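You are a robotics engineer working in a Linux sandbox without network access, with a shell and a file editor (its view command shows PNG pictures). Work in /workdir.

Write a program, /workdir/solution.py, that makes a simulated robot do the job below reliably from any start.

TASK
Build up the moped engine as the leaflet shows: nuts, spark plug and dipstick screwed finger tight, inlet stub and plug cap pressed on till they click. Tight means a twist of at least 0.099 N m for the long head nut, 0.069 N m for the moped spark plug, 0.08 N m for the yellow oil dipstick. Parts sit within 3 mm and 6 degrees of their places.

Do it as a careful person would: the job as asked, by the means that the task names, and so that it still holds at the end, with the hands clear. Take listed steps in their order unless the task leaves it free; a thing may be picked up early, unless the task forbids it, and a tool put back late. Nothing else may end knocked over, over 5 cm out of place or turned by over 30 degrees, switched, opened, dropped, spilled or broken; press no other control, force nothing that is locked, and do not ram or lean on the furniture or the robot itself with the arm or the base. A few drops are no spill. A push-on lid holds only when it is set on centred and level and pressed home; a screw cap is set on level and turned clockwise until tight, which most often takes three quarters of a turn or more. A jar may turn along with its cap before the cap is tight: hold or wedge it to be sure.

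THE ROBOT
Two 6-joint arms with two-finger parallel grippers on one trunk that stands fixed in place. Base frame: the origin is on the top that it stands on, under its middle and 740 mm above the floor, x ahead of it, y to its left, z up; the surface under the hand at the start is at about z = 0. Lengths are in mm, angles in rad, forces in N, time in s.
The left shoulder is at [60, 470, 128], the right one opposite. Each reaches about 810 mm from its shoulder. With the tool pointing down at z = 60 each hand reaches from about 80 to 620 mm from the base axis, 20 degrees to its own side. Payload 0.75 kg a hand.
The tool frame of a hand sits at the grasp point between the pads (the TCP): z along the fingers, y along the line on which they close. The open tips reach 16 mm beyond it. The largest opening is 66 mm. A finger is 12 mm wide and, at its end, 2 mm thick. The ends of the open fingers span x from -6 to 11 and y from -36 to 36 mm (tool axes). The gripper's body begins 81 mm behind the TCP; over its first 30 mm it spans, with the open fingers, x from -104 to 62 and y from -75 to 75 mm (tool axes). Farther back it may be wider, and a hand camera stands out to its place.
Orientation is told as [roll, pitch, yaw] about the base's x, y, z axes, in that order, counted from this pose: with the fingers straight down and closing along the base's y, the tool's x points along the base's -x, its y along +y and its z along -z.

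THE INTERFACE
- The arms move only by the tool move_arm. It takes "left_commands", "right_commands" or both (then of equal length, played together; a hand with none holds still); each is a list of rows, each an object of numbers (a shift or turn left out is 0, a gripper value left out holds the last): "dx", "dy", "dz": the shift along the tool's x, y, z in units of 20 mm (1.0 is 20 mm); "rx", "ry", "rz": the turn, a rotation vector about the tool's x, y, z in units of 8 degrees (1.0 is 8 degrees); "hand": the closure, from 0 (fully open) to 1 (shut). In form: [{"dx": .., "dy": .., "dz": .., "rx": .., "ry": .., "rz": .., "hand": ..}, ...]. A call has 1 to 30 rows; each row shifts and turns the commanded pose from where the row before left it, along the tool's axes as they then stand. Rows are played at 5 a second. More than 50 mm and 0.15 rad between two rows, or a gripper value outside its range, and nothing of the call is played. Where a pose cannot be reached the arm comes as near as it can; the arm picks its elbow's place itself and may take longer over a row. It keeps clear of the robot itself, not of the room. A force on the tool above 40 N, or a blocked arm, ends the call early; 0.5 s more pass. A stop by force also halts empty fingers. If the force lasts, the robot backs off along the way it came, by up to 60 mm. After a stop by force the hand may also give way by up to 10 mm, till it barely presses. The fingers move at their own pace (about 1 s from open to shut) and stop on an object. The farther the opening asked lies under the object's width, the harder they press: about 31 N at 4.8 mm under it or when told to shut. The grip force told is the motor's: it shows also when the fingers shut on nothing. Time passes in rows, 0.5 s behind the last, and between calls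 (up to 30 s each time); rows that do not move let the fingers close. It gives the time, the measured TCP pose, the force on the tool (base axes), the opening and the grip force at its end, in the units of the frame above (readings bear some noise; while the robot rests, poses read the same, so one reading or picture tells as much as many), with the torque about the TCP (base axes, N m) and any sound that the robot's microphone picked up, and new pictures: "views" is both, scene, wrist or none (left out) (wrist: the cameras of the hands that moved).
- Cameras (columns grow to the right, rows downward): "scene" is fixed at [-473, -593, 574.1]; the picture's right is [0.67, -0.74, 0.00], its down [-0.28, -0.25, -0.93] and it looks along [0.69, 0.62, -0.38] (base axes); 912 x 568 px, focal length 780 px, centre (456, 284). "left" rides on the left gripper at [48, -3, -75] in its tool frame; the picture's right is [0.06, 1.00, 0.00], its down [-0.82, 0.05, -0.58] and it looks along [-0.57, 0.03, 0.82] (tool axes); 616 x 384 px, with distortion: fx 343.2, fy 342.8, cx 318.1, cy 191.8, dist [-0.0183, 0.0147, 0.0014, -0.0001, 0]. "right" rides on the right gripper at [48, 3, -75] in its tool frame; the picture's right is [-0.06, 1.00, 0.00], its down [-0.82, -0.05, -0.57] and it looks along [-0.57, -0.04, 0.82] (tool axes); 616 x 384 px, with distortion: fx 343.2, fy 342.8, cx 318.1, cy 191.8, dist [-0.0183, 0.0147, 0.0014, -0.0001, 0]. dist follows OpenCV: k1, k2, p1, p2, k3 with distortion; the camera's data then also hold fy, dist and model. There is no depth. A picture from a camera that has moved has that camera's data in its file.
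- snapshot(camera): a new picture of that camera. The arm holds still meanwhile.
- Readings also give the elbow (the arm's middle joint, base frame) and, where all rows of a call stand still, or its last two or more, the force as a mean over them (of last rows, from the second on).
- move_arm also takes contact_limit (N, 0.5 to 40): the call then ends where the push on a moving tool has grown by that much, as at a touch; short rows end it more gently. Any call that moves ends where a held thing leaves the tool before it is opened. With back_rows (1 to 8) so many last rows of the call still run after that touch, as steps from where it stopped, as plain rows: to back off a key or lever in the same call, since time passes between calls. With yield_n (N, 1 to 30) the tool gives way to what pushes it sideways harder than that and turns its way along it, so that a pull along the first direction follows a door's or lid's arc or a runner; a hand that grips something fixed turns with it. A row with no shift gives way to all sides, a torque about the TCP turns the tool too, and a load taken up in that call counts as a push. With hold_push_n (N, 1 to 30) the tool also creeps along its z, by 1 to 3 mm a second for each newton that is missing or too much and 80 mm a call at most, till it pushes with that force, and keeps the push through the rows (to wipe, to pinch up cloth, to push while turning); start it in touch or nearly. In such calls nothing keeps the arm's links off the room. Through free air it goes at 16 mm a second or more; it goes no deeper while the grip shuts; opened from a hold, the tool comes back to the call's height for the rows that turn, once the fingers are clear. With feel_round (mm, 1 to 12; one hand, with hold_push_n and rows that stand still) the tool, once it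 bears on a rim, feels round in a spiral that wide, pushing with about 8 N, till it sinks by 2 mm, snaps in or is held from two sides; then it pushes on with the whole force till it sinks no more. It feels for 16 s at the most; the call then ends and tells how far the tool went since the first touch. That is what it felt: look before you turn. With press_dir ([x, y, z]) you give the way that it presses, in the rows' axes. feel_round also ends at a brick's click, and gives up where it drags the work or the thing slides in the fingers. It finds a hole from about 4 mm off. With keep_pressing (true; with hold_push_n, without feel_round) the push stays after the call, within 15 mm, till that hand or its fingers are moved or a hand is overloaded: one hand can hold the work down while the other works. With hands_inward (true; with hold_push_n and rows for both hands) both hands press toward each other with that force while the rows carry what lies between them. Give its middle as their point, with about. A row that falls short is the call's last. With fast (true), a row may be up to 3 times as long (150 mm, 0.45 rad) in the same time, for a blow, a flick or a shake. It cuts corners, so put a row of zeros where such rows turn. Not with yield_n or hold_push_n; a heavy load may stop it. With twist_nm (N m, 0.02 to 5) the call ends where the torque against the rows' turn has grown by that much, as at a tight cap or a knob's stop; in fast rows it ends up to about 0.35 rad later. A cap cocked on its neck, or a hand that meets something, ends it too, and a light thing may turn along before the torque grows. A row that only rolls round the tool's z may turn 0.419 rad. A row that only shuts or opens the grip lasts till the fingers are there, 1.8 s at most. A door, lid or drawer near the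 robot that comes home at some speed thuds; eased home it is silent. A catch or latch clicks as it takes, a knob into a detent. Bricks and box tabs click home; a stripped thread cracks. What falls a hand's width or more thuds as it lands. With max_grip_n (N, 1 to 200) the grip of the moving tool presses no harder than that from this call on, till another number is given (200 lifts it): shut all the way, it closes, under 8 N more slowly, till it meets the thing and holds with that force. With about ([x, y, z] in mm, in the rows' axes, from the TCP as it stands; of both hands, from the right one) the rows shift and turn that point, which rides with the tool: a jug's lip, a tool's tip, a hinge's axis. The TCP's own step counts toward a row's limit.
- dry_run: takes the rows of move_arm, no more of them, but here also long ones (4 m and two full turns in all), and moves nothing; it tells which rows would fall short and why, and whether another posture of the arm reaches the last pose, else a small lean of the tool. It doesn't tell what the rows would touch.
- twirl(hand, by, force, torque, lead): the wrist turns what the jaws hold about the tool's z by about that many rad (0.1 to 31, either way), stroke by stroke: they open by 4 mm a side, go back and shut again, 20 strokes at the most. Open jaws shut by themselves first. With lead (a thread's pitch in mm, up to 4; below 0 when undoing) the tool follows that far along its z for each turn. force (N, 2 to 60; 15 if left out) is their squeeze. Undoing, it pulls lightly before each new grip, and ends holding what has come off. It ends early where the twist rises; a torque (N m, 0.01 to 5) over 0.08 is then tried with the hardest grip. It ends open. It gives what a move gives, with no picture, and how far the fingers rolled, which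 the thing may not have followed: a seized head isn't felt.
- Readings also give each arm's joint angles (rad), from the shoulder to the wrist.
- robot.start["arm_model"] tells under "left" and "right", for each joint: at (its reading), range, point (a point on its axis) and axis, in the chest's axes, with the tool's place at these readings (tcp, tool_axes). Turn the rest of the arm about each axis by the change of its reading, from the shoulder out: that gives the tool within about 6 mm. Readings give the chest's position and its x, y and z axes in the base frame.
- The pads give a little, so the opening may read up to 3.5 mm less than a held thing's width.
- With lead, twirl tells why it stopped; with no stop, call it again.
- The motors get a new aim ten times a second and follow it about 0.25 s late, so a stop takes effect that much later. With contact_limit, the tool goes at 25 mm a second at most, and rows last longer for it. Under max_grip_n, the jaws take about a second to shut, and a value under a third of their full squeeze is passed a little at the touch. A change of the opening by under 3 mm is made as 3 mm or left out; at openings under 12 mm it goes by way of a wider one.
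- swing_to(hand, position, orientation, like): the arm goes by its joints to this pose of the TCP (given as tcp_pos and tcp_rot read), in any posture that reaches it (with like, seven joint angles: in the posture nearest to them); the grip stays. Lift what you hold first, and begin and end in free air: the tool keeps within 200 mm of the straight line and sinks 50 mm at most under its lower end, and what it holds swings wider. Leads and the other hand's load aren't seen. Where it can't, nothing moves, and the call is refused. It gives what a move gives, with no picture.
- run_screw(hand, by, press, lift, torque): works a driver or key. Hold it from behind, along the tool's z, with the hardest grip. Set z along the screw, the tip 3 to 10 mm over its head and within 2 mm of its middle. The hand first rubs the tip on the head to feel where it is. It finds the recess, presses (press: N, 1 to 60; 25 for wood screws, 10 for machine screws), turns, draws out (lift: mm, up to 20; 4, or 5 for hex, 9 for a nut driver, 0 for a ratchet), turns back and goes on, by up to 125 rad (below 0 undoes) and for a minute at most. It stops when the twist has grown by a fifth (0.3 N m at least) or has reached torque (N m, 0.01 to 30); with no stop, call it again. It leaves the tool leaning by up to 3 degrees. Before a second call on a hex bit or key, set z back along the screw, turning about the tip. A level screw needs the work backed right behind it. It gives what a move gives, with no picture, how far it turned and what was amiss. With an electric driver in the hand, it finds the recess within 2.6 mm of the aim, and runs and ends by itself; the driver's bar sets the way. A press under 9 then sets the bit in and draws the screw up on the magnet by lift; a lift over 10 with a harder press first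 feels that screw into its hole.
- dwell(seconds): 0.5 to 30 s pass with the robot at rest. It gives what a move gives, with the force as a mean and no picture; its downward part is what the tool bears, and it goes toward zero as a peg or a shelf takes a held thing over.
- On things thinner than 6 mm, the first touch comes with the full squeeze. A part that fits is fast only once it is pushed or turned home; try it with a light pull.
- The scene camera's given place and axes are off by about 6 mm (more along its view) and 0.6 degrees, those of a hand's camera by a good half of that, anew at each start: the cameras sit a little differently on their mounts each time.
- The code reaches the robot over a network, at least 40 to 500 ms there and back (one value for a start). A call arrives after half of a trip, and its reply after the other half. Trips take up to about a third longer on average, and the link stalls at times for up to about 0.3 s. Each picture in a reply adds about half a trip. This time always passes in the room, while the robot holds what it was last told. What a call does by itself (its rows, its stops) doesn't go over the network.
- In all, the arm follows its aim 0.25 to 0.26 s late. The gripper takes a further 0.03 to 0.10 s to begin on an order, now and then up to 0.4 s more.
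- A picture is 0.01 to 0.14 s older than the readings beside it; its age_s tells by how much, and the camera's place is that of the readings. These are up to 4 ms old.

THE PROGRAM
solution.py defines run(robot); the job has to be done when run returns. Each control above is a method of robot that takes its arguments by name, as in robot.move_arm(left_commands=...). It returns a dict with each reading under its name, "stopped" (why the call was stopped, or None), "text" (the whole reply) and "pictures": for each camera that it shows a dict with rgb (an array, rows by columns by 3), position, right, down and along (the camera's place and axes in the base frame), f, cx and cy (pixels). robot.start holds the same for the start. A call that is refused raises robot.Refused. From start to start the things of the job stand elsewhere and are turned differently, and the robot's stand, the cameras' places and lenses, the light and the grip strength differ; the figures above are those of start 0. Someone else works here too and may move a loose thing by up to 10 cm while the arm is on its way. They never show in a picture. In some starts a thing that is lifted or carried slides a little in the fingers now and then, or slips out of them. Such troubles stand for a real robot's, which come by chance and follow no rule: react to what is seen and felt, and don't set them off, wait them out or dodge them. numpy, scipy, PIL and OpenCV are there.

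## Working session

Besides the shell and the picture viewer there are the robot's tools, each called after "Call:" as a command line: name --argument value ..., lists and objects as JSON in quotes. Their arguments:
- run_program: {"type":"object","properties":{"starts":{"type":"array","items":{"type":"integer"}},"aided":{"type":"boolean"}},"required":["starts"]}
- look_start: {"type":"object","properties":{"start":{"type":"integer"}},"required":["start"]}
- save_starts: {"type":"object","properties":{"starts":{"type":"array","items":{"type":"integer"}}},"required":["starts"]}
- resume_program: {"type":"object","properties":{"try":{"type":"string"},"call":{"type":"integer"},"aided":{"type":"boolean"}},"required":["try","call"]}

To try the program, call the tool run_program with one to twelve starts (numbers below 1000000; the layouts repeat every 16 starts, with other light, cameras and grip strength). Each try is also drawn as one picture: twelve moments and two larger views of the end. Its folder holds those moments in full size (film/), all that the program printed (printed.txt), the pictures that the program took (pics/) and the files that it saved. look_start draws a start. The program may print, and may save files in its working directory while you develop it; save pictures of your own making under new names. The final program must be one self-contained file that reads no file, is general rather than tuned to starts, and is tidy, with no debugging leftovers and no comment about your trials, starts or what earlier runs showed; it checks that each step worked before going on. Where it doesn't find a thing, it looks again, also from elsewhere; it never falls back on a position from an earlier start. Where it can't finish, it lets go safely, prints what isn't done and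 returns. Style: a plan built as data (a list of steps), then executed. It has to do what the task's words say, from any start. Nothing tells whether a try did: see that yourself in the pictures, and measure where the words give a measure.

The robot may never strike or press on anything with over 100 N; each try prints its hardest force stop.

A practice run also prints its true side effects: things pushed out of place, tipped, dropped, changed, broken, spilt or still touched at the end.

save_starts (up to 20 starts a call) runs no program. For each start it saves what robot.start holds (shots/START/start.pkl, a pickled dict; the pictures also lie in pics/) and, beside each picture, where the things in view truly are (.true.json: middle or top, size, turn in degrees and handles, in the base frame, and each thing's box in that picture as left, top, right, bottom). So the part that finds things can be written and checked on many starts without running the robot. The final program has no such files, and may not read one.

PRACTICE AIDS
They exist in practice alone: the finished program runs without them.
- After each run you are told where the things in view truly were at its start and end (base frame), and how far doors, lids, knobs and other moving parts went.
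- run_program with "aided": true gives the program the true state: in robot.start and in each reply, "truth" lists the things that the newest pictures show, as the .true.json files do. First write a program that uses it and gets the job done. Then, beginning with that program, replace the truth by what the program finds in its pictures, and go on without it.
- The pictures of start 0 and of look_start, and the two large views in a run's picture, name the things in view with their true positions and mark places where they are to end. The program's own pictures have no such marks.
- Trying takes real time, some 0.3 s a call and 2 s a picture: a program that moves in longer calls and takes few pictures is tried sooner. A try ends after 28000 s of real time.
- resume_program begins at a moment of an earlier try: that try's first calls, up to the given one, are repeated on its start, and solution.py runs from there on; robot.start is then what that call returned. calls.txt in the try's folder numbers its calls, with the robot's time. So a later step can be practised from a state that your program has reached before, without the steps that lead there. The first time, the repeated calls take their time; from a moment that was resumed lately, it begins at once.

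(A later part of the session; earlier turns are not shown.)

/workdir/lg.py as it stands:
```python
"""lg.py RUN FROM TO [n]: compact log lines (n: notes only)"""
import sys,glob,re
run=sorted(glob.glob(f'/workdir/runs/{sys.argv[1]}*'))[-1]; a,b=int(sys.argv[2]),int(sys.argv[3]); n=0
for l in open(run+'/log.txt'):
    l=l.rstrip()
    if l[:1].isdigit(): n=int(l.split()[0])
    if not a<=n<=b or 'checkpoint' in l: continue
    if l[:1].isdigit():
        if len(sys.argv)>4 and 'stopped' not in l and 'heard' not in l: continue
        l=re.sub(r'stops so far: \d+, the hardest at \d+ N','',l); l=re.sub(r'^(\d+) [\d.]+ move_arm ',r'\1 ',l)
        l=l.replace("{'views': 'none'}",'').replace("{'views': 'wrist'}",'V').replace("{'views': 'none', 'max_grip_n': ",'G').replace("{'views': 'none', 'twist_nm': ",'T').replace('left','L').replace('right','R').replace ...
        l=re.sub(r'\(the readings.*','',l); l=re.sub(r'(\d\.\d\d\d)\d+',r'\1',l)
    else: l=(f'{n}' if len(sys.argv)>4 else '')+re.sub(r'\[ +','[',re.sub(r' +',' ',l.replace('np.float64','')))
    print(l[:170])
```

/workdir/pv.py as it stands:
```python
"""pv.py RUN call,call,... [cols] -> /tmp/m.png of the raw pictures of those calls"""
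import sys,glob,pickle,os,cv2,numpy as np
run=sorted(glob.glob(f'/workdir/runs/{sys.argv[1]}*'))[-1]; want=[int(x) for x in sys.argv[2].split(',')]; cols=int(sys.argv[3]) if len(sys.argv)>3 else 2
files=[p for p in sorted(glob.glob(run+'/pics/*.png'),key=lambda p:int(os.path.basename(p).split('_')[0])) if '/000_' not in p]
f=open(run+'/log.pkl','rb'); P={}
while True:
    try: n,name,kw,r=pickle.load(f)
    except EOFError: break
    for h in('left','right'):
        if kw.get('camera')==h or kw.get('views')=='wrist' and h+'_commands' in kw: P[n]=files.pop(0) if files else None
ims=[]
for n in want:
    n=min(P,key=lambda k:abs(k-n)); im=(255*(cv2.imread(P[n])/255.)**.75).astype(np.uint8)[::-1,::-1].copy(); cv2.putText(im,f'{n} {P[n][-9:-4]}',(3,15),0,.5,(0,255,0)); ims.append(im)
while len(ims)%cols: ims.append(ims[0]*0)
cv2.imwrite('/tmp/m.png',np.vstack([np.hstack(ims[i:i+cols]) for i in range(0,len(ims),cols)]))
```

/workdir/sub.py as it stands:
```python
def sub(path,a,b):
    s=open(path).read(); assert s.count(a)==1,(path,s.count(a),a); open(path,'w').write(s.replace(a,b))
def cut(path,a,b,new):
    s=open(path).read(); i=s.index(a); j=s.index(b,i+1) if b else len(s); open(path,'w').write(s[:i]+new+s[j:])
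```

```bash
cd /workdir && python3 lg.py 037_start12 60 140 n | grep -v look_for | cut -c1-150 | head -50; python3 lg.py 037_start0 135 162 | cut -c1-150
```

```text
65 # held moved [0. -0.2 0.4] [0. -0.6 0.1] off plan [1.4 -0.2 1. ] [0. -0.5 0.1] q0.53
72 # fit line_up moved [0.3 -0.4 1.1] [0.1 0. -0.4] q0.79 n432
74 # held moved [0.5 -0. -0.2] [0.4 0.3 -0.7] off plan [1.9 -0.2 0.7] [0.4 -0.2 -0.6] q0.51
80 # witness [168, 170] sees [-2.2 -0.4 -0.2] [-0.4 -1.6 -1.2] off plan [-0.3 -0.6 0.6] [-0.1 -1.8 -1.8] q0.45
82 # held moved [0.1 -0. -0.1] [0.2 0. -0.2] off plan [2.1 -0.3 0.6] [0.6 -0.2 -0.8] q0.54
82 # entered [-0.6 -0.2 -6.3]
86 # sits False [0. -0. 0.] True
101 # sight reed block 6 163.08616207316336 True [293. 119. 91.] -> [292.9 119. 86.7] axis [0. 0. 1.]
107 # sight reed block 3 53.086162073163365 True [293. 119. 87.] -> [292.9 118.3 86.6] axis [0. 0. 1.]
107 # Trouble: the reed block does not sit on its seat.
119 # sits False [0. 0. 0.] True
134 # sight reed block 6 163.08616207316336 True [293. 119. 91.] -> [293.3 119.4 87.1] axis [0. 0. 1.]
140 # sight reed block 3 53.086162073163365 True [293. 119. 87.] -> [293. 119.1 87.1] axis [0. 0. 1.]
140 # Trouble: the reed block does not sit on its seat.
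136 L 13 V [295.8 68.0 146.4] [1.2 -0.8 1.3] [0.03 0.0 0.03] 35.4 9.9
 # held moved [0.4 -0.5 -0.7] [-0.1 0.2 0.2] off plan [-1.3 -0.4 -5. ] [-0.1 -0.8 0.2] q0.48
138 R 19 V [228.6 -36.6 164.7] [-1.2 -2.3 -0.1] [-0.09 0.03 -0.01] 46.1 0.0
 # dry 139 right hand would fall short: row 27, 28, 29, 30 (row 27: the arm would meet the other arm; short by 3.0 mm and 0.0 rad; another posture of 
141 R 21 V [211.1 71.6 158.1] [-1.3 -4.8 -0.4] [0.01 -0.02 -0.04] 46.1 0.1
 # dry 142 right hand would fall short: row 2, 6, 7, 8, 9, 10, 11, 12, 13, 14, 15 (row 2: the arm would meet the other arm; short by 3.0 mm and 0.0 ra
 # dry 143 right hand would fall short: row 2, 6, 7, 8, 9, 10, 11, 12, 13, 14, 15 (row 2: the arm would meet the other arm; short by 3.0 mm and 0.0 ra
 # dry 144 right hand would fall short: row 2, 6, 7, 8, 9, 10, 11, 12, 13, 14, 15 (row 2: the arm would meet the other arm; short by 3.0 mm and 0.0 ra
 # dry 145 right hand would fall short: row 2, 6, 7, 8, 9, 10, 11, 12, 13, 14, 15 (row 2: the arm would meet the other arm; short by 3.0 mm and 0.0 ra
 # dry 146 right hand would fall short: row 2, 6, 7, 8, 9, 10, 11, 12, 13, 14, 15 (row 2: the arm would meet the other arm; short by 3.0 mm and 0.0 ra
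 # dry 147 right hand would fall short: row 2, 6, 7, 8, 9, 10, 11, 12, 13, 14, 15 (row 2: the arm would meet the other arm; short by 3.0 mm and 0.0 ra
 # dry 148 right hand would fall short: row 2, 6, 7, 8, 9, 10, 11, 12, 13, 14, 15 (row 2: the arm would meet the other arm; short by 3.0 mm and 0.0 ra
 # dry 149 right hand would fall short: row 2, 6, 7, 8, 9, 10, 11, 12, 13, 14, 15 (row 2: the arm would meet the other arm; short by 3.0 mm and 0.0 ra
 # dry 150 right hand would fall short: row 2, 6, 7, 8, 9, 10, 11, 12, 13, 14, 15 (row 2: the arm would meet the other arm; short by 3.0 mm and 0.0 ra
 # dry 151 right hand would fall short: row 2, 6, 7, 8, 9, 10, 11, 12, 13, 14, 15 (row 2: the arm would meet the other arm; short by 3.0 mm and 0.0 ra
 # enter TROUBLE the right hand finds no clear way
 # Trouble: the right hand finds no clear way.
 # dry 152 right hand would fall short: row 2, 6, 7, 8, 9, 10, 11, 12, 13, 14, 15 (row 2: the arm would meet the other arm; short by 3.0 mm and 0.0 ra
 # dry 153 right hand would fall short: row 2, 6, 7, 8, 9, 10, 11, 12, 13, 14, 15 (row 2: the arm would meet the other arm; short by 3.0 mm and 0.0 ra
 # dry 154 right hand would fall short: row 2, 6, 7, 8, 9, 10, 11, 12, 13, 14, 15 (row 2: the arm would meet the other arm; short by 3.0 mm and 0.0 ra
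 # dry 155 right hand would fall short: row 2, 6, 7, 8, 9, 10, 11, 12, 13, 14, 15 (row 2: the arm would meet the other arm; short by 3.0 mm and 0.0 ra
 # dry 156 right hand would fall short: row 2, 6, 7, 8, 9, 10, 11, 12, 13, 14, 15 (row 2: the arm would meet the other arm; short by 3.0 mm and 0.0 ra
 # dry 157 right hand would fall short: row 2, 6, 7, 8, 9, 10, 11, 12, 13, 14, 15 (row 2: the arm would meet the other arm; short by 3.0 mm and 0.0 ra
 # dry 158 right hand would fall short: row 2, 6, 7, 8, 9, 10, 11, 12, 13, 14, 15 (row 2: the arm would meet the other arm; short by 3.0 mm and 0.0 ra
 # dry 159 right hand would fall short: row 2, 6, 7, 8, 9, 10, 11, 12, 13, 14, 15 (row 2: the arm would meet the other arm; short by 3.0 mm and 0.0 ra
 # dry 160 right hand would fall short: row 2, 6, 7, 8, 9, 10, 11, 12, 13, 14, 15 (row 2: the arm would meet the other arm; short by 3.0 mm and 0.0 ra
 # dry 161 right hand would fall short: row 2, 6, 7, 8, 9, 10, 11, 12, 13, 14, 15 (row 2: the arm would meet the other arm; short by 3.0 mm and 0.0 ra
 # Trouble: the right hand finds no clear way.
 # dry 162 right hand would fall short: row 2, 6, 7, 8, 9, 10, 11, 12, 13, 14, 15 (row 2: the arm would meet the other arm; short by 3.0 mm and 0.0 ra
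 # dry 163 right hand would fall short: row 2, 6, 7, 8, 9, 10, 11, 12, 13, 14, 15 (row 2: the arm would meet the other arm; short by 3.0 mm and 0.0 ra
 # dry 164 right hand would fall short: row 2, 6, 7, 8, 9, 10, 11, 12, 13, 14, 15 (row 2: the arm would meet the other arm; short by 3.0 mm and 0.0 ra
 # dry 165 right hand would fall short: row 2, 6, 7, 8, 9, 10, 11, 12, 13, 14, 15 (row 2: the arm would meet the other arm; short by 3.0 mm and 0.0 ra
 # dry 166 right hand would fall short: row 2, 6, 7, 8, 9, 10, 11, 12, 13, 14, 15 (row 2: the arm would meet the other arm; short by 3.0 mm and 0.0 ra
 # dry 167 right hand would fall short: row 2, 6, 7, 8, 9, 10, 11, 12, 13, 14, 15 (row 2: the arm would meet the other arm; short by 3.0 mm and 0.0 ra
 # dry 168 right hand would fall short: row 2, 6, 7, 8, 9, 10, 11, 12, 13, 14, 15 (row 2: the arm would meet the other arm; short by 3.0 mm and 0.0 ra
 # dry 169 right hand would fall short: row 2, 6, 7, 8, 9, 10, 11, 12, 13, 14, 15 (row 2: the arm would meet the other arm; short by 3.0 mm and 0.0 ra
 # dry 170 right hand would fall short: row 2, 6, 7, 8, 9, 10, 11, 12, 13, 14, 15 (row 2: the arm would meet the other arm; short by 3.0 mm and 0.0 ra
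 # dry 171 right hand would fall short: row 2, 6, 7, 8, 9, 10, 11, 12, 13, 14, 15 (row 2: the arm would meet the other arm; short by 3.0 mm and 0.0 ra
 # Trouble: the right hand finds no clear way.
 # dry 172 right hand would fall short: row 2, 6, 7, 8, 9, 10, 11, 12, 13, 14, 15 (row 2: the arm would meet the other arm; short by 3.0 mm and 0.0 ra
 # dry 173 right hand would fall short: row 2, 6, 7, 8, 9, 10, 11, 12, 13, 14, 15 (row 2: the arm would meet the other arm; short by 3.0 mm and 0.0 ra
 # dry 174 right hand would fall short: row 2, 6, 7, 8, 9, 10, 11, 12, 13, 14, 15 (row 2: the arm would meet the other arm; short by 3.0 mm and 0.0 ra
 # dry 175 right hand would fall short: row 2, 6, 7, 8, 9, 10, 11, 12, 13, 14, 15 (row 2: the arm would meet the other arm; short by 3.0 mm and 0.0 ra
 # dry 176 right hand would fall short: row 2, 6, 7, 8, 9, 10, 11, 12, 13, 14, 15 (row 2: the arm would meet the other arm; short by 3.0 mm and 0.0 ra
 # dry 177 right hand would fall short: row 2, 6, 7, 8, 9, 10, 11, 12, 13, 14, 15 (row 2: the arm would meet the other arm; short by 3.0 mm and 0.0 ra
 # dry 178 right hand would fall short: row 2, 6, 7, 8, 9, 10, 11, 12, 13, 14, 15 (row 2: the arm would meet the other arm; short by 3.0 mm and 0.0 ra
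 # dry 179 right hand would fall short: row 2, 6, 7, 8, 9, 10, 11, 12, 13, 14, 15 (row 2: the arm would meet the other arm; short by 3.0 mm and 0.0 ra
 # dry 180 right hand would fall short: row 2, 6, 7, 8, 9, 10, 11, 12, 13, 14, 15 (row 2: the arm would meet the other arm; short by 3.0 mm and 0.0 ra
 # dry 181 right hand would fall short: row 2, 6, 7, 8, 9, 10, 11, 12, 13, 14, 15 (row 2: the arm would meet the other arm; short by 3.0 mm and 0.0 ra
 # Trouble: the right hand finds no clear way.
 # dry 182 right hand would fall short: row 2, 6, 7, 8, 9, 10, 11, 12, 13, 14, 15 (row 2: the arm would meet the other arm; short by 3.0 mm and 0.0 ra
 # dry 183 right hand would fall short: row 2, 6, 7, 8, 9, 10, 11, 12, 13, 14, 15 (row 2: the arm would meet the other arm; short by 3.0 mm and 0.0 ra
 # dry 184 right hand would fall short: row 2, 6, 7, 8, 9, 10, 11, 12, 13, 14, 15 (row 2: the arm would meet the other arm; short by 3.0 mm and 0.0 ra
 # dry 185 right hand would fall short: row 2, 6, 7, 8, 9, 10, 11, 12, 13, 14, 15 (row 2: the arm would meet the other arm; short by 3.0 mm and 0.0 ra
 # dry 186 right hand would fall short: row 2, 6, 7, 8, 9, 10, 11, 12, 13, 14, 15 (row 2: the arm would meet the other arm; short by 3.0 mm and 0.0 ra
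 # dry 187 right hand would fall short: row 2, 6, 7, 8, 9, 10, 11, 12, 13, 14, 15 (row 2: the arm would meet the other arm; short by 3.0 mm and 0.0 ra
 # dry 188 right hand would fall short: row 2, 6, 7, 8, 9, 10, 11, 12, 13, 14, 15 (row 2: the arm would meet the other arm; short by 3.0 mm and 0.0 ra
 # dry 189 right hand would fall short: row 2, 6, 7, 8, 9, 10, 11, 12, 13, 14, 15 (row 2: the arm would meet the other arm; short by 3.0 mm and 0.0 ra
 # dry 190 right hand would fall short: row 2, 6, 7, 8, 9, 10, 11, 12, 13, 14, 15 (row 2: the arm would meet the other arm; short by 3.0 mm and 0.0 ra
 # dry 191 right hand would fall short: row 2, 6, 7, 8, 9, 10, 11, 12, 13, 14, 15 (row 2: the arm would meet the other arm; short by 3.0 mm and 0.0 ra
 # Trouble: the right hand finds no clear way.
 # dry 192 right hand would fall short: row 2, 6, 7, 8, 9, 10, 11, 12, 13, 14, 15 (row 2: the arm would meet the other arm; short by 3.0 mm and 0.0 ra
 # dry 193 right hand would fall short: row 2, 6, 7, 8, 9, 10, 11, 12, 13, 14, 15 (row 2: the arm would meet the other arm; short by 3.0 mm and 0.0 ra
 # dry 194 right hand would fall short: row 2, 6, 7, 8, 9, 10, 11, 12, 13, 14, 15 (row 2: the arm would meet the other arm; short by 3.0 mm and 0.0 ra
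 # dry 195 right hand would fall short: row 2, 6, 7, 8, 9, 10, 11, 12, 13, 14, 15 (row 2: the arm would meet the other arm; short by 3.0 mm and 0.0 ra
 # dry 196 right hand would fall short: row 2, 6, 7, 8, 9, 10, 11, 12, 13, 14, 15 (row 2: the arm would meet the other arm; short by 3.0 mm and 0.0 ra
 # dry 197 right hand would fall short: row 2, 6, 7, 8, 9, 10, 11, 12, 13, 14, 15 (row 2: the arm would meet the other arm; short by 3.0 mm and 0.0 ra
 # dry 198 right hand would fall short: row 2, 6, 7, 8, 9, 10, 11, 12, 13, 14, 15 (row 2: the arm would meet the other arm; short by 3.0 mm and 0.0 ra
 # dry 199 right hand would fall short: row 2, 6, 7, 8, 9, 10, 11, 12, 13, 14, 15 (row 2: the arm would meet the other arm; short by 3.0 mm and 0.0 ra
 # dry 200 right hand would fall short: row 2, 6, 7, 8, 9, 10, 11, 12, 13, 14, 15 (row 2: the arm would meet the other arm; short by 3.0 mm and 0.0 ra
 # dry 201 right hand would fall short: row 2, 6, 7, 8, 9, 10, 11, 12, 13, 14, 15 (row 2: the arm would meet the other arm; short by 3.0 mm and 0.0 ra
 # Trouble: the right hand finds no clear way.
 # dry 202 right hand would fall short: row 2, 6, 7, 8, 9, 10, 11, 12, 13, 14, 15 (row 2: the arm would meet the other arm; short by 3.0 mm and 0.0 ra
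 # dry 203 right hand would fall short: row 2, 6, 7, 8, 9, 10, 11, 12, 13, 14, 15 (row 2: the arm would meet the other arm; short by 3.0 mm and 0.0 ra
 # dry 204 right hand would fall short: row 2, 6, 7, 8, 9, 10, 11, 12, 13, 14, 15 (row 2: the arm would meet the other arm; short by 3.0 mm and 0.0 ra
 # dry 205 right hand would fall short: row 2, 6, 7, 8, 9, 10, 11, 12, 13, 14, 15 (row 2: the arm would meet the other arm; short by 3.0 mm and 0.0 ra
 # dry 206 right hand would fall short: row 2, 6, 7, 8, 9, 10, 11, 12, 13, 14, 15 (row 2: the arm would meet the other arm; short by 3.0 mm and 0.0 ra
 # dry 207 right hand would fall short: row 2, 6, 7, 8, 9, 10, 11, 12, 13, 14, 15 (row 2: the arm would meet the other arm; short by 3.0 mm and 0.0 ra
 # dry 208 right hand would fall short: row 2, 6, 7, 8, 9, 10, 11, 12, 13, 14, 15 (row 2: the arm would meet the other arm; short by 3.0 mm and 0.0 ra
 # dry 209 right hand would fall short: row 2, 6, 7, 8, 9, 10, 11, 12, 13, 14, 15 (row 2: the arm would meet the other arm; short by 3.0 mm and 0.0 ra
 # dry 210 right hand would fall short: row 2, 6, 7, 8, 9, 10, 11, 12, 13, 14, 15 (row 2: the arm would meet the other arm; short by 3.0 mm and 0.0 ra
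 # dry 211 right hand would fall short: row 2, 6, 7, 8, 9, 10, 11, 12, 13, 14, 15 (row 2: the arm would meet the other arm; short by 3.0 mm and 0.0 ra
 # Trouble: the right hand finds no clear way.
 # dry 212 right hand would fall short: row 2, 6, 7, 8, 9, 10, 11, 12, 13, 14, 15 (row 2: the arm would meet the other arm; short by 3.0 mm and 0.0 ra
 # dry 213 right hand would fall short: row 2, 6, 7, 8, 9, 10, 11, 12, 13, 14, 15 (row 2: the arm would meet the other arm; short by 3.0 mm and 0.0 ra
 # dry 214 right hand would fall short: row 2, 6, 7, 8, 9, 10, 11, 12, 13, 14, 15 (row 2: the arm would meet the other arm; short by 3.0 mm and 0.0 ra
 # dry 215 right hand would fall short: row 2, 6, 7, 8, 9, 10, 11, 12, 13, 14, 15 (row 2: the arm would meet the other arm; short by 3.0 mm and 0.0 ra
 # dry 216 right hand would fall short: row 2, 6, 7, 8, 9, 10, 11, 12, 13, 14, 15 (row 2: the arm would meet the other arm; short by 3.0 mm and 0.0 ra
 # dry 217 right hand would fall short: row 2, 6, 7, 8, 9, 10, 11, 12, 13, 14, 15 (row 2: the arm would meet the other arm; short by 3.0 mm and 0.0 ra
 # dry 218 right hand would fall short: row 2, 6, 7, 8, 9, 10, 11, 12, 13, 14, 15 (row 2: the arm would meet the other arm; short by 3.0 mm and 0.0 ra
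 # dry 219 right hand would fall short: row 2, 6, 7, 8, 9, 10, 11, 12, 13, 14, 15 (row 2: the arm would meet the other arm; short by 3.0 mm and 0.0 ra
 # dry 220 right hand would fall short: row 2, 6, 7, 8, 9, 10, 11, 12, 13, 14, 15 (row 2: the arm would meet the other arm; short by 3.0 mm and 0.0 ra
 # dry 221 right hand would fall short: row 2, 6, 7, 8, 9, 10, 11, 12, 13, 14, 15 (row 2: the arm would meet the other arm; short by 3.0 mm and 0.0 ra
 # Trouble: the right hand finds no clear way.
 # dry 222 right hand would fall short: row 2, 6, 7, 8, 9, 10, 11, 12, 13, 14, 15 (row 2: the arm would meet the other arm; short by 3.0 mm and 0.0 ra
 # dry 223 right hand would fall short: row 2, 6, 7, 8, 9, 10, 11, 12, 13, 14, 15 (row 2: the arm would meet the other arm; short by 3.0 mm and 0.0 ra
 # dry 224 right hand would fall short: row 2, 6, 7, 8, 9, 10, 11, 12, 13, 14, 15 (row 2: the arm would meet the other arm; short by 3.0 mm and 0.0 ra
 # dry 225 right hand would fall short: row 2, 6, 7, 8, 9, 10, 11, 12, 13, 14, 15 (row 2: the arm would meet the other arm; short by 3.0 mm and 0.0 ra
 # dry 226 right hand would fall short: row 2, 6, 7, 8, 9, 10, 11, 12, 13, 14, 15 (row 2: the arm would meet the other arm; short by 3.0 mm and 0.0 ra
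 # dry 227 right hand would fall short: row 2, 6, 7, 8, 9, 10, 11, 12, 13, 14, 15 (row 2: the arm would meet the other arm; short by 3.0 mm and 0.0 ra
 # dry 228 right hand would fall short: row 2, 6, 7, 8, 9, 10, 11, 12, 13, 14, 15 (row 2: the arm would meet the other arm; short by 3.0 mm and 0.0 ra
 # dry 229 right hand would fall short: row 2, 6, 7, 8, 9, 10, 11, 12, 13, 14, 15 (row 2: the arm would meet the other arm; short by 3.0 mm and 0.0 ra
 # dry 230 right hand would fall short: row 2, 6, 7, 8, 9, 10, 11, 12, 13, 14, 15 (row 2: the arm would meet the other arm; short by 3.0 mm and 0.0 ra
 # dry 231 right hand would fall short: row 2, 6, 7, 8, 9, 10, 11, 12, 13, 14, 15 (row 2: the arm would meet the other arm; short by 3.0 mm and 0.0 ra
 # Trouble: the right hand finds no clear way.
 # dry 232 right hand would fall short: row 2, 6, 7, 8, 9, 10, 11, 12, 13, 14, 15 (row 2: the arm would meet the other arm; short by 3.0 mm and 0.0 ra
 # dry 233 right hand would fall short: row 2, 6, 7, 8, 9, 10, 11, 12, 13, 14, 15 (row 2: the arm would meet the other arm; short by 3.0 mm and 0.0 ra
 # dry 234 right hand would fall short: row 2, 6, 7, 8, 9, 10, 11, 12, 13, 14, 15 (row 2: the arm would meet the other arm; short by 3.0 mm and 0.0 ra
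 # dry 235 right hand would fall short: row 2, 6, 7, 8, 9, 10, 11, 12, 13, 14, 15 (row 2: the arm would meet the other arm; short by 3.0 mm and 0.0 ra
 # dry 236 right hand would fall short: row 2, 6, 7, 8, 9, 10, 11, 12, 13, 14, 15 (row 2: the arm would meet the other arm; short by 3.0 mm and 0.0 ra
 # dry 237 right hand would fall short: row 2, 6, 7, 8, 9, 10, 11, 12, 13, 14, 15 (row 2: the arm would meet the other arm; short by 3.0 mm and 0.0 ra
 # dry 238 right hand would fall short: row 2, 6, 7, 8, 9, 10, 11, 12, 13, 14, 15 (row 2: the arm would meet the other arm; short by 3.0 mm and 0.0 ra
 # dry 239 right hand would fall short: row 2, 6, 7, 8, 9, 10, 11, 12, 13, 14, 15 (row 2: the arm would meet the other arm; short by 3.0 mm and 0.0 ra
 # dry 240 right hand would fall short: row 2, 6, 7, 8, 9, 10, 11, 12, 13, 14, 15 (row 2: the arm would meet the other arm; short by 3.0 mm and 0.0 ra
 # dry 241 right hand would fall short: row 2, 6, 7, 8, 9, 10, 11, 12, 13, 14, 15 (row 2: the arm would meet the other arm; short by 3.0 mm and 0.0 ra
 # Trouble: the right hand finds no clear way.
 # dry 242 right hand would fall short: row 2, 6, 7, 8, 9, 10, 11, 12, 13, 14, 15 (row 2: the arm would meet the other arm; short by 3.0 mm and 0.0 ra
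 # dry 243 right hand would fall short: row 2, 6, 7, 8, 9, 10, 11, 12, 13, 14, 15 (row 2: the arm would meet the other arm; short by 3.0 mm and 0.0 ra
 # dry 244 right hand would fall short: row 2, 6, 7, 8, 9, 10, 11, 12, 13, 14, 15 (row 2: the arm would meet the other arm; short by 3.0 mm and 0.0 ra
 # dry 245 right hand would fall short: row 2, 6, 7, 8, 9, 10, 11, 12, 13, 14, 15 (row 2: the arm would meet the other arm; short by 3.0 mm and 0.0 ra
 # dry 246 right hand would fall short: row 2, 6, 7, 8, 9, 10, 11, 12, 13, 14, 15 (row 2: the arm would meet the other arm; short by 3.0 mm and 0.0 ra
 # dry 247 right hand would fall short: row 2, 6, 7, 8, 9, 10, 11, 12, 13, 14, 15 (row 2: the arm would meet the other arm; short by 3.0 mm and 0.0 ra
 # dry 248 right hand would fall short: row 2, 6, 7, 8, 9, 10, 11, 12, 13, 14, 15 (row 2: the arm would meet the other arm; short by 3.0 mm and 0.0 ra
 # dry 249 right hand would fall short: row 2, 6, 7, 8, 9, 10, 11, 12, 13, 14, 15 (row 2: the arm would meet the other arm; short by 3.0 mm and 0.0 ra
 # dry 250 right hand would fall short: row 2, 6, 7, 8, 9, 10, 11, 12, 13, 14, 15 (row 2: the arm would meet the other arm; short by 3.0 mm and 0.0 ra
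 # dry 251 right hand would fall short: row 2, 6, 7, 8, 9, 10, 11, 12, 13, 14, 15 (row 2: the arm would meet the other arm; short by 3.0 mm and 0.0 ra
 # Trouble: the right hand finds no clear way.
 # dry 252 right hand would fall short: row 2, 6, 7, 8, 9, 10, 11, 12, 13, 14, 15 (row 2: the arm would meet the other arm; short by 3.0 mm and 0.0 ra
 # dry 253 right hand would fall short: row 2, 6, 7, 8, 9, 10, 11, 12, 13, 14, 15 (row 2: the arm would meet the other arm; short by 3.0 mm and 0.0 ra
 # dry 254 right hand would fall short: row 2, 6, 7, 8, 9, 10, 11, 12, 13, 14, 15 (row 2: the arm would meet the other arm; short by 3.0 mm and 0.0 ra
 # dry 255 right hand would fall short: row 2, 6, 7, 8, 9, 10, 11, 12, 13, 14, 15 (row 2: the arm would meet the other arm; short by 3.0 mm and 0.0 ra
 # dry 256 right hand would fall short: row 2, 6, 7, 8, 9, 10, 11, 12, 13, 14, 15 (row 2: the arm would meet the other arm; short by 3.0 mm and 0.0 ra
 # dry 257 right hand would fall short: row 2, 6, 7, 8, 9, 10, 11, 12, 13, 14, 15 (row 2: the arm would meet the other arm; short by 3.0 mm and 0.0 ra
 # dry 258 right hand would fall short: row 2, 6, 7, 8, 9, 10, 11, 12, 13, 14, 15 (row 2: the arm would meet the other arm; short by 3.0 mm and 0.0 ra
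 # dry 259 right hand would fall short: row 2, 6, 7, 8, 9, 10, 11, 12, 13, 14, 15 (row 2: the arm would meet the other arm; short by 3.0 mm and 0.0 ra
 # dry 260 right hand would fall short: row 2, 6, 7, 8, 9, 10, 11, 12, 13, 14, 15 (row 2: the arm would meet the other arm; short by 3.0 mm and 0.0 ra
 # dry 261 right hand would fall short: row 2, 6, 7, 8, 9, 10, 11, 12, 13, 14, 15 (row 2: the arm would meet the other arm; short by 3.0 mm and 0.0 ra
 # Trouble: the right hand finds no clear way.
 # dry 262 right hand would fall short: row 2, 6, 7, 8, 9, 10, 11, 12, 13, 14, 15 (row 2: the arm would meet the other arm; short by 3.0 mm and 0.0 ra
 # dry 263 right hand would fall short: row 2, 6, 7, 8, 9, 10, 11, 12, 13, 14, 15 (row 2: the arm would meet the other arm; short by 3.0 mm and 0.0 ra
 # dry 264 right hand would fall short: row 2, 6, 7, 8, 9, 10, 11, 12, 13, 14, 15 (row 2: the arm would meet the other arm; short by 3.0 mm and 0.0 ra
 # dry 265 right hand would fall short: row 2, 6, 7, 8, 9, 10, 11, 12, 13, 14, 15 (row 2: the arm would meet the other arm; short by 3.0 mm and 0.0 ra
 # dry 266 right hand would fall short: row 2, 6, 7, 8, 9, 10, 11, 12, 13, 14, 15 (row 2: the arm would meet the other arm; short by 3.0 mm and 0.0 ra
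 # dry 267 right hand would fall short: row 2, 6, 7, 8, 9, 10, 11, 12, 13, 14, 15 (row 2: the arm would meet the other arm; short by 3.0 mm and 0.0 ra
 # dry 268 right hand would fall short: row 2, 6, 7, 8, 9, 10, 11, 12, 13, 14, 15 (row 2: the arm would meet the other arm; short by 3.0 mm and 0.0 ra
 # dry 269 right hand would fall short: row 2, 6, 7, 8, 9, 10, 11, 12, 13, 14, 15 (row 2: the arm would meet the other arm; short by 3.0 mm and 0.0 ra
 # dry 270 right hand would fall short: row 2, 6, 7, 8, 9, 10, 11, 12, 13, 14, 15 (row 2: the arm would meet the other arm; short by 3.0 mm and 0.0 ra
 # dry 271 right hand would fall short: row 2, 6, 7, 8, 9, 10, 11, 12, 13, 14, 15 (row 2: the arm would meet the other arm; short by 3.0 mm and 0.0 ra
 # Trouble: the right hand finds no clear way.
 # dry 272 right hand would fall short: row 2, 6, 7, 8, 9, 10, 11, 12, 13, 14, 15 (row 2: the arm would meet the other arm; short by 3.0 mm and 0.0 ra
 # dry 273 right hand would fall short: row 2, 6, 7, 8, 9, 10, 11, 12, 13, 14, 15 (row 2: the arm would meet the other arm; short by 3.0 mm and 0.0 ra
 # dry 274 right hand would fall short: row 2, 6, 7, 8, 9, 10, 11, 12, 13, 14, 15 (row 2: the arm would meet the other arm; short by 3.0 mm and 0.0 ra
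 # dry 275 right hand would fall short: row 2, 6, 7, 8, 9, 10, 11, 12, 13, 14, 15 (row 2: the arm would meet the other arm; short by 3.0 mm and 0.0 ra
 # dry 276 right hand would fall short: row 2, 6, 7, 8, 9, 10, 11, 12, 13, 14, 15 (row 2: the arm would meet the other arm; short by 3.0 mm and 0.0 ra
 # dry 277 right hand would fall short: row 2, 6, 7, 8, 9, 10, 11, 12, 13, 14, 15 (row 2: the arm would meet the other arm; short by 3.0 mm and 0.0 ra
 # dry 278 right hand would fall short: row 2, 6, 7, 8, 9, 10, 11, 12, 13, 14, 15 (row 2: the arm would meet the other arm; short by 3.0 mm and 0.0 ra
 # dry 279 right hand would fall short: row 2, 6, 7, 8, 9, 10, 11, 12, 13, 14, 15 (row 2: the arm would meet the other arm; short by 3.0 mm and 0.0 ra
 # dry 280 right hand would fall short: row 2, 6, 7, 8, 9, 10, 11, 12, 13, 14, 15 (row 2: the arm would meet the other arm; short by 3.0 mm and 0.0 ra
 # dry 281 right hand would fall short: row 2, 6, 7, 8, 9, 10, 11, 12, 13, 14, 15 (row 2: the arm would meet the other arm; short by 3.0 mm and 0.0 ra
 # Trouble: the right hand finds no clear way.
 # carry_out TROUBLE the inlet stub could not be mounted
 # Trouble: there is no room to put a part down.
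 # dry 282 right hand would fall short: row 2, 6, 7, 8, 9, 10, 11, 12, 13, 14, 15 (row 2: the arm would meet the other arm; short by 3.0 mm and 0.0 ra
 # dry 283 right hand would fall short: row 2, 6, 7, 8, 9, 10, 11, 12, 13, 14, 15 (row 2: the arm would meet the other arm; short by 3.0 mm and 0.0 ra
 # dry 284 right hand would fall short: row 2, 6, 7, 8, 9, 10, 11, 12, 13, 14, 15 (row 2: the arm would meet the other arm; short by 3.0 mm and 0.0 ra
 # dry 285 right hand would fall short: row 2, 6, 7, 8, 9, 10, 11, 12, 13, 14, 15 (row 2: the arm would meet the other arm; short by 3.0 mm and 0.0 ra
 # dry 286 right hand would fall short: row 2, 6, 7, 8, 9, 10, 11, 12, 13, 14, 15 (row 2: the arm would meet the other arm; short by 3.0 mm and 0.0 ra
 # dry 287 right hand would fall short: row 2, 6, 7, 8, 9, 10, 11, 12, 13, 14, 15 (row 2: the arm would meet the other arm; short by 3.0 mm and 0.0 ra
 # dry 288 right hand would fall short: row 2, 6, 7, 8, 9, 10, 11, 12, 13, 14, 15 (row 2: the arm would meet the other arm; short by 3.0 mm and 0.0 ra
 # dry 289 right hand would fall short: row 2, 6, 7, 8, 9, 10, 11, 12, 13, 14, 15 (row 2: the arm would meet the other arm; short by 3.0 mm and 0.0 ra
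 # dry 290 right hand would fall short: row 2, 6, 7, 8, 9, 10, 11, 12, 13, 14, 15 (row 2: the arm would meet the other arm; short by 3.0 mm and 0.0 ra
 # dry 291 right hand would fall short: row 2, 6, 7, 8, 9, 10, 11, 12, 13, 14, 15 (row 2: the arm would meet the other arm; short by 3.0 mm and 0.0 ra
 # Trouble: the right hand finds no clear way.
```

```bash
cd /workdir && python3 - <<'E'
from sub import *
sub('lg.py',"    if not a<=n<=b or 'checkpoint' in l: continue","    if '# dry' in l: n=int(l.split()[2]); continue\n    if not a<=n<=b or 'checkpoint' in l or 'look_for' in l or 'best_fit' in l: continue\n    shown=globals().get('shown',0)+1\n    if shown>70: break")
E
python3 lg.py 037_start9 683 900 n | grep -v "pick " | cut -c1-150 | head -40;  python3 lg.py 037_start9 1105 1146 n | cut -c1-150 | head -20
```

```text
688 # sight head nut 2 40.26892268629323 True [321. -44. 18.] -> [321.5 -42.9 18.7] axis [-0.18 0.98 0.01]
696 # held moved [0.4 0.5 -0.1] [0.7 -0.2 -0.1] off plan [0.5 0.5 -1.3] [0.7 -0.4 -0.1] q0.77
699 # held moved [-0.1 -0. 0.1] [-0.3 -0.1 -0. ] off plan [0.4 0.5 -1.3] [0.4 -0.5 -0.1] q0.62
706 # sight head nut 2 40.26892268629323 False [117. -11. 7.] -> [117. -10.8 6.5] axis [-0.19 0.98 0. ]
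722 # sight head nut 6 150.26892268629322 True [117. -11. 7.] -> [-31.7 112.5 96.9] axis [-0.03 1. -0.05]
730 # sight head nut 3 40.26892268629323 False [-32. 113. 97.] -> [-31.7 112.5 96.9] axis [-0.03 1. -0.05]
749 # sight head nut 14 300 True [117. -11. 7.] -> [39.6 -112.3 216.6] axis [0.07 0.99 0.13]
755 # sight head nut 3 40.26892268629323 False [40. -112. 217.] -> [39.6 -112.3 216.6] axis [0.07 0.99 0.13]
780 # sight head nut 24 None True [117. -11. 7.] -> [39.9 -112.3 217. ] axis [0.07 0.99 0.13]
786 # sight head nut 3 40.26892268629323 False [40. -112. 217.] -> [39.9 -112.3 217. ] axis [0.07 0.99 0.13]
1108 # sight head nut 3 40.26892268629323 False [250. 356. 196.] -> [250.2 356.1 196.3] axis [-1. -0.03 -0.02]
1108 # bring TROUBLE the head nut is not to be found
1108 # Trouble: the head nut is not to be found.
1108 # pick head nut [283. 346. 208.] None 0.0s
1120 # sight head nut 6 150.26892268629322 True [283. 346. 208.] -> [362.6 442.6 199.8] axis [-0.02 0.1 0.99]
1126 # sight head nut 3 40.26892268629323 True [363. 443. 200.] -> [405.5 413.6 19. ] axis [0.08 -1. -0.02]
1126 # pick head nut [406. 414. 19.] ((-11.1), 'left', 'z', 13.5, 'd', 9, 'open', 35, 'tilt', 12) 0.1s
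1129 # bring TROUBLE the head nut is not where it was
1129 # Trouble: the head nut is not where it was.
1129 # pick head nut [406. 414. 19.] ((-12.2), 'left', 'z', 4, 'd', 9, 'open', 26, 'tilt', 0) 0.1s
1133 # sight head nut 2 40.26892268629323 True [406. 414. 19.] -> [427.3 375.2 7. ] axis [0.02 -1. 0.02]
1133 # pick head nut [427. 375. 7.] ((-13.4), 'left', 'z', 4, 'd', 4, 'open', 26, 'tilt', 24) 0.3s
1144 # bring TROUBLE the fingers missed the head nut
1144 # Trouble: the fingers missed the head nut.
1144 # carry_out TROUBLE the head nut could not be mounted
```

```bash
cd /workdir && python3 lg.py 037_start9 696 707 | cut -c1-150; python3 pv.py 037_start9 699,701,704,706 2
```

```text
696 R 7 V [323.1 -32.1 56.6] [-0.3 -0.3 -1.2] [0.03 -0.05 -0.04] 13.9 24.9
 # held moved [0.4 0.5 -0.1] [0.7 -0.2 -0.1] off plan [0.5 0.5 -1.3] [0.7 -0.4 -0.1] q0.77
698 R 30  [182.6 -19.2 62.4] [2.1 4.7 -1.0] [-0.05 -0.02 0.02] 13.9 24.6
699 R 18 V [116.4 -12.6 30.4] [-0.1 0.7 1.1] [-0.04 0.02 0.0] 13.9 25.3
 # held moved [-0.1 -0. 0.1] [-0.3 -0.1 -0. ] off plan [0.4 0.5 -1.3] [0.4 -0.5 -0.1] q0.62
700 R 4  [117.8 -11.5 19.4] [0.2 -1.3 10.4] [-0.15 -0.03 0.05] 13.9 24.7
701 R 2 G200} [113.9 -12.5 19.0] [-2.2 -2.7 8.9] [-0.11 -0.06 -0.05] 24.4 0.1
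702 R 4  [116.4 -12.2 46.3] [-0.6 0.1 -1.7] [0.02 0.02 -0.05] 25.0 0.1
 # pick head nut [117. -11. 7.] ((-4.0), 'right', 'z', 4, 'd', 5.5, 'open', 26, 'tilt', 0) 0.2s
704 R 9 V [123.8 -17.5 73.5] [0.2 4.4 -0.3] [-0.04 0.04 -0.01] 25.0 0.1
706 R 20 V [102.4 -15.8 73.1] [0.3 -2.7 0.7] [0.02 0.03 0.05] 25.0 0.0
 # sight head nut 2 40.26892268629323 False [117. -11. 7.] -> [117. -10.8 6.5] axis [-0.19 0.98 0. ]
```

View /tmp/m.png

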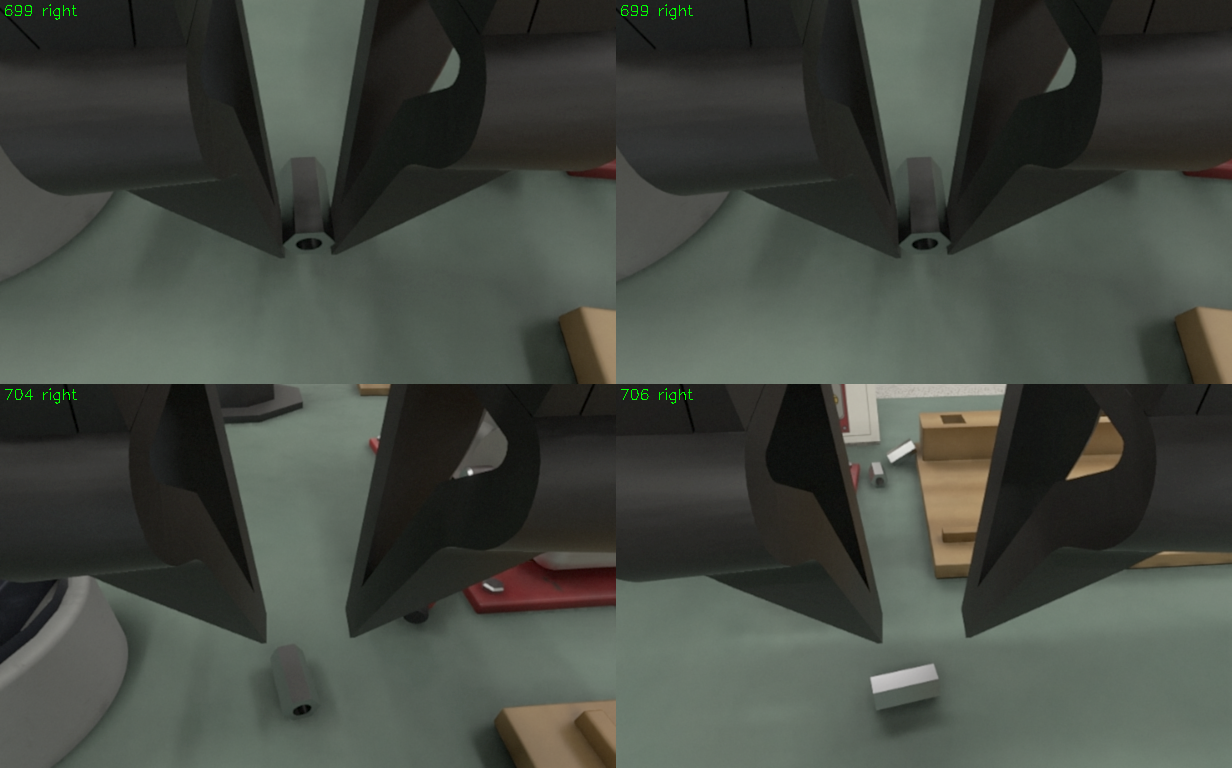

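```bash
cd /workdir && python3 lg.py 037_start10 30 86 | grep -v "pick " | cut -c1-160 | head -66
```

```text
30 R 10  [268.2 -399.8 292.1] [1.8 1.2 1.5] [-0.01 -0.05 -0.05] 66.0 0.1
32 R 14 V [473.9 -342.2 94.9] [-3.0 -0.7 -0.1] [0.04 -0.02 0.01] 66.0 0.1
34 R 23 V [458.2 -350.6 93.9] [3.5 0.4 -0.5] [-0.02 0.04 -0.02] 66.0 0.1
 # sight reed block 2 53.086162073163365 True [461. -332. 21.] -> [460.8 -332.1 22.3] axis [0. 0. 1.]
35 R 2 G200} [458.3 -351.5 94.0] [3.5 0.1 0.0] [-0.03 0.06 0.0] 38.0 0.1
37 R 30 V [458.1 -342.2 82.1] [-1.4 -0.8 0.2] [0.02 -0.01 0.03] 38.0 0.1
38 R 3  [456.6 -341.9 64.3] [0.4 1.1 1.0] [-0.01 0.06 0.02] 38.0 0.0
39 R 3  [457.9 -342.0 49.3] [-0.3 -0.1 1.9] [-0.04 0.0 0.01] 38.0 0.0
40 R 2 G200} [457.7 -341.7 49.1] [1.7 0.4 3.7] [-0.03 -0.03 0.0] 25.2 33.1
41 R 7 V [456.9 -341.9 80.9] [-0.3 0.6 -1.8] [0.0 -0.04 -0.01] 25.2 33.1
 # held moved [-0.2 0.5 -0. ] [0.1 0.6 -0.3] off plan [0.4 0.5 -0.5] [0.1 0.6 -0.3] q0.57
43 R 30  [254.2 18.9 158.1] [-2.3 -6.3 -1.9] [-0.02 0.01 -0.05] 25.2 33.2
44 R 3 V [254.2 19.4 158.1] [-2.0 -5.2 -1.8] [0.02 -0.01 -0.05] 25.2 33.1
46 R 9 V [333.1 -10.5 154.9] [-3.7 -6.8 -2.0] [0.09 0.03 -0.05] 25.2 33.0
48 R 15 V [263.5 -3.8 152.5] [0.9 2.1 -0.6] [-0.02 0.0 0.0] 25.2 32.8
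 # fit line_up moved [0.7 -1.5 -0.2] [0. 0. -0.1] q0.74 n363
50 R 13 V [299.2 19.2 145.9] [2.9 6.2 0.6] [0.03 0.02 0.01] 25.2 33.3
 # held moved [1.2 0.4 2.8] [-0.5 -2.7 1.1] off plan [1.6 0.9 2.3] [-0.4 -2.1 0.8] q0.52
52 L 18 V [199.2 115.8 133.9] [1.1 -1.1 2.0] [0.07 -0.01 -0.04] 66.0 0.0
54 L 11 V [165.9 37.2 133.5] [0.1 3.9 -0.5] [-0.01 0.04 -0.03] 66.0 0.1
 # held moved [-3. -0.6 4.2] [0.8 4.8 -0.1] off plan [-1.4 0.3 6.5] [0.4 2.7 0.7] q0.53
56 L 17  [265.3 387.4 291.7] [-0.5 0.1 -1.7] [0.0 -0.05 0.06] 66.0 0.0
 # witness [220, 220] sees [-2.9 -1.8 3.6] [0.9 4.6 -0.6] off plan [-1.3 -1. 5.9] [0.5 2.5 0.2] q0.44 ADOPTED
 # enter TROUBLE the reed block sits askew in the fingers
 # Trouble: the reed block sits askew in the fingers.
57 snapshot {'camera': 'R'}
 # held moved [0. 0.1 -0. ] [0. 0.1 -0. ] off plan [-1.4 0.3 6.4] [0.4 2.7 0.6] q0.54
59 L 18 V [199.8 116.6 132.8] [-0.3 -1.1 1.8] [0.05 0.01 -0.03] 66.0 0.0
61 L 11 V [164.6 37.4 131.6] [0.0 4.1 -0.8] [-0.03 0.04 -0.04] 66.0 0.0
63 L 17  [264.7 387.2 293.2] [-0.6 -1.1 -3.0] [0.0 -0.01 0.05] 66.0 0.0
 # witness [219, 220] sees [0.2 -1.4 -0.5] [-0.1 -0.9 -0.3] off plan [-1.2 -1. 5.9] [0.4 1.8 0.3] q0.46
65 R 18 V [106.7 49.4 70.0] [0.3 0.8 0.3] [-0.04 0.02 0.01] 25.2 32.9
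 # held moved [-0.1 0. 0. ] [0. -0.2 -0. ] off plan [-1.5 0.4 6.5] [0.4 2.5 0.6] q0.62
66 R 4  [108.1 52.5 55.1] [-0.5 -0.8 0.0] [-0.04 0.0 0.03] 25.2 33.2
67 R 2 G200} [108.8 52.1 54.7] [-0.3 -1.1 0.6] [-0.01 0.0 0.03] 35.2 0.0
68 R 4  [108.3 50.4 82.2] [-0.4 0.2 -2.0] [0.04 -0.01 0.0] 35.2 0.1
70 R 9 V [110.6 38.3 90.5] [0.0 5.3 -0.5] [-0.07 -0.04 0.01] 35.2 0.0
72 R 15 V [99.1 42.7 98.5] [1.4 -3.3 0.2] [0.0 0.04 0.02] 35.2 0.1
 # sight reed block 2 53.086162073163365 True [103. 61. 22.] -> [103.5 62.1 22.3] axis [0. 0. 1.]
73 R 2 G200} [99.0 43.0 98.6] [1.1 -3.2 0.1] [0.02 -0.02 0.02] 38.2 0.2
75 R 14 V [107.5 56.5 82.2] [-1.0 -4.7 -1.9] [0.07 0.01 -0.04] 38.2 0.1
76 R 3  [108.1 54.6 63.1] [0.4 1.2 1.4] [-0.06 0.03 0.02] 38.2 0.0
```

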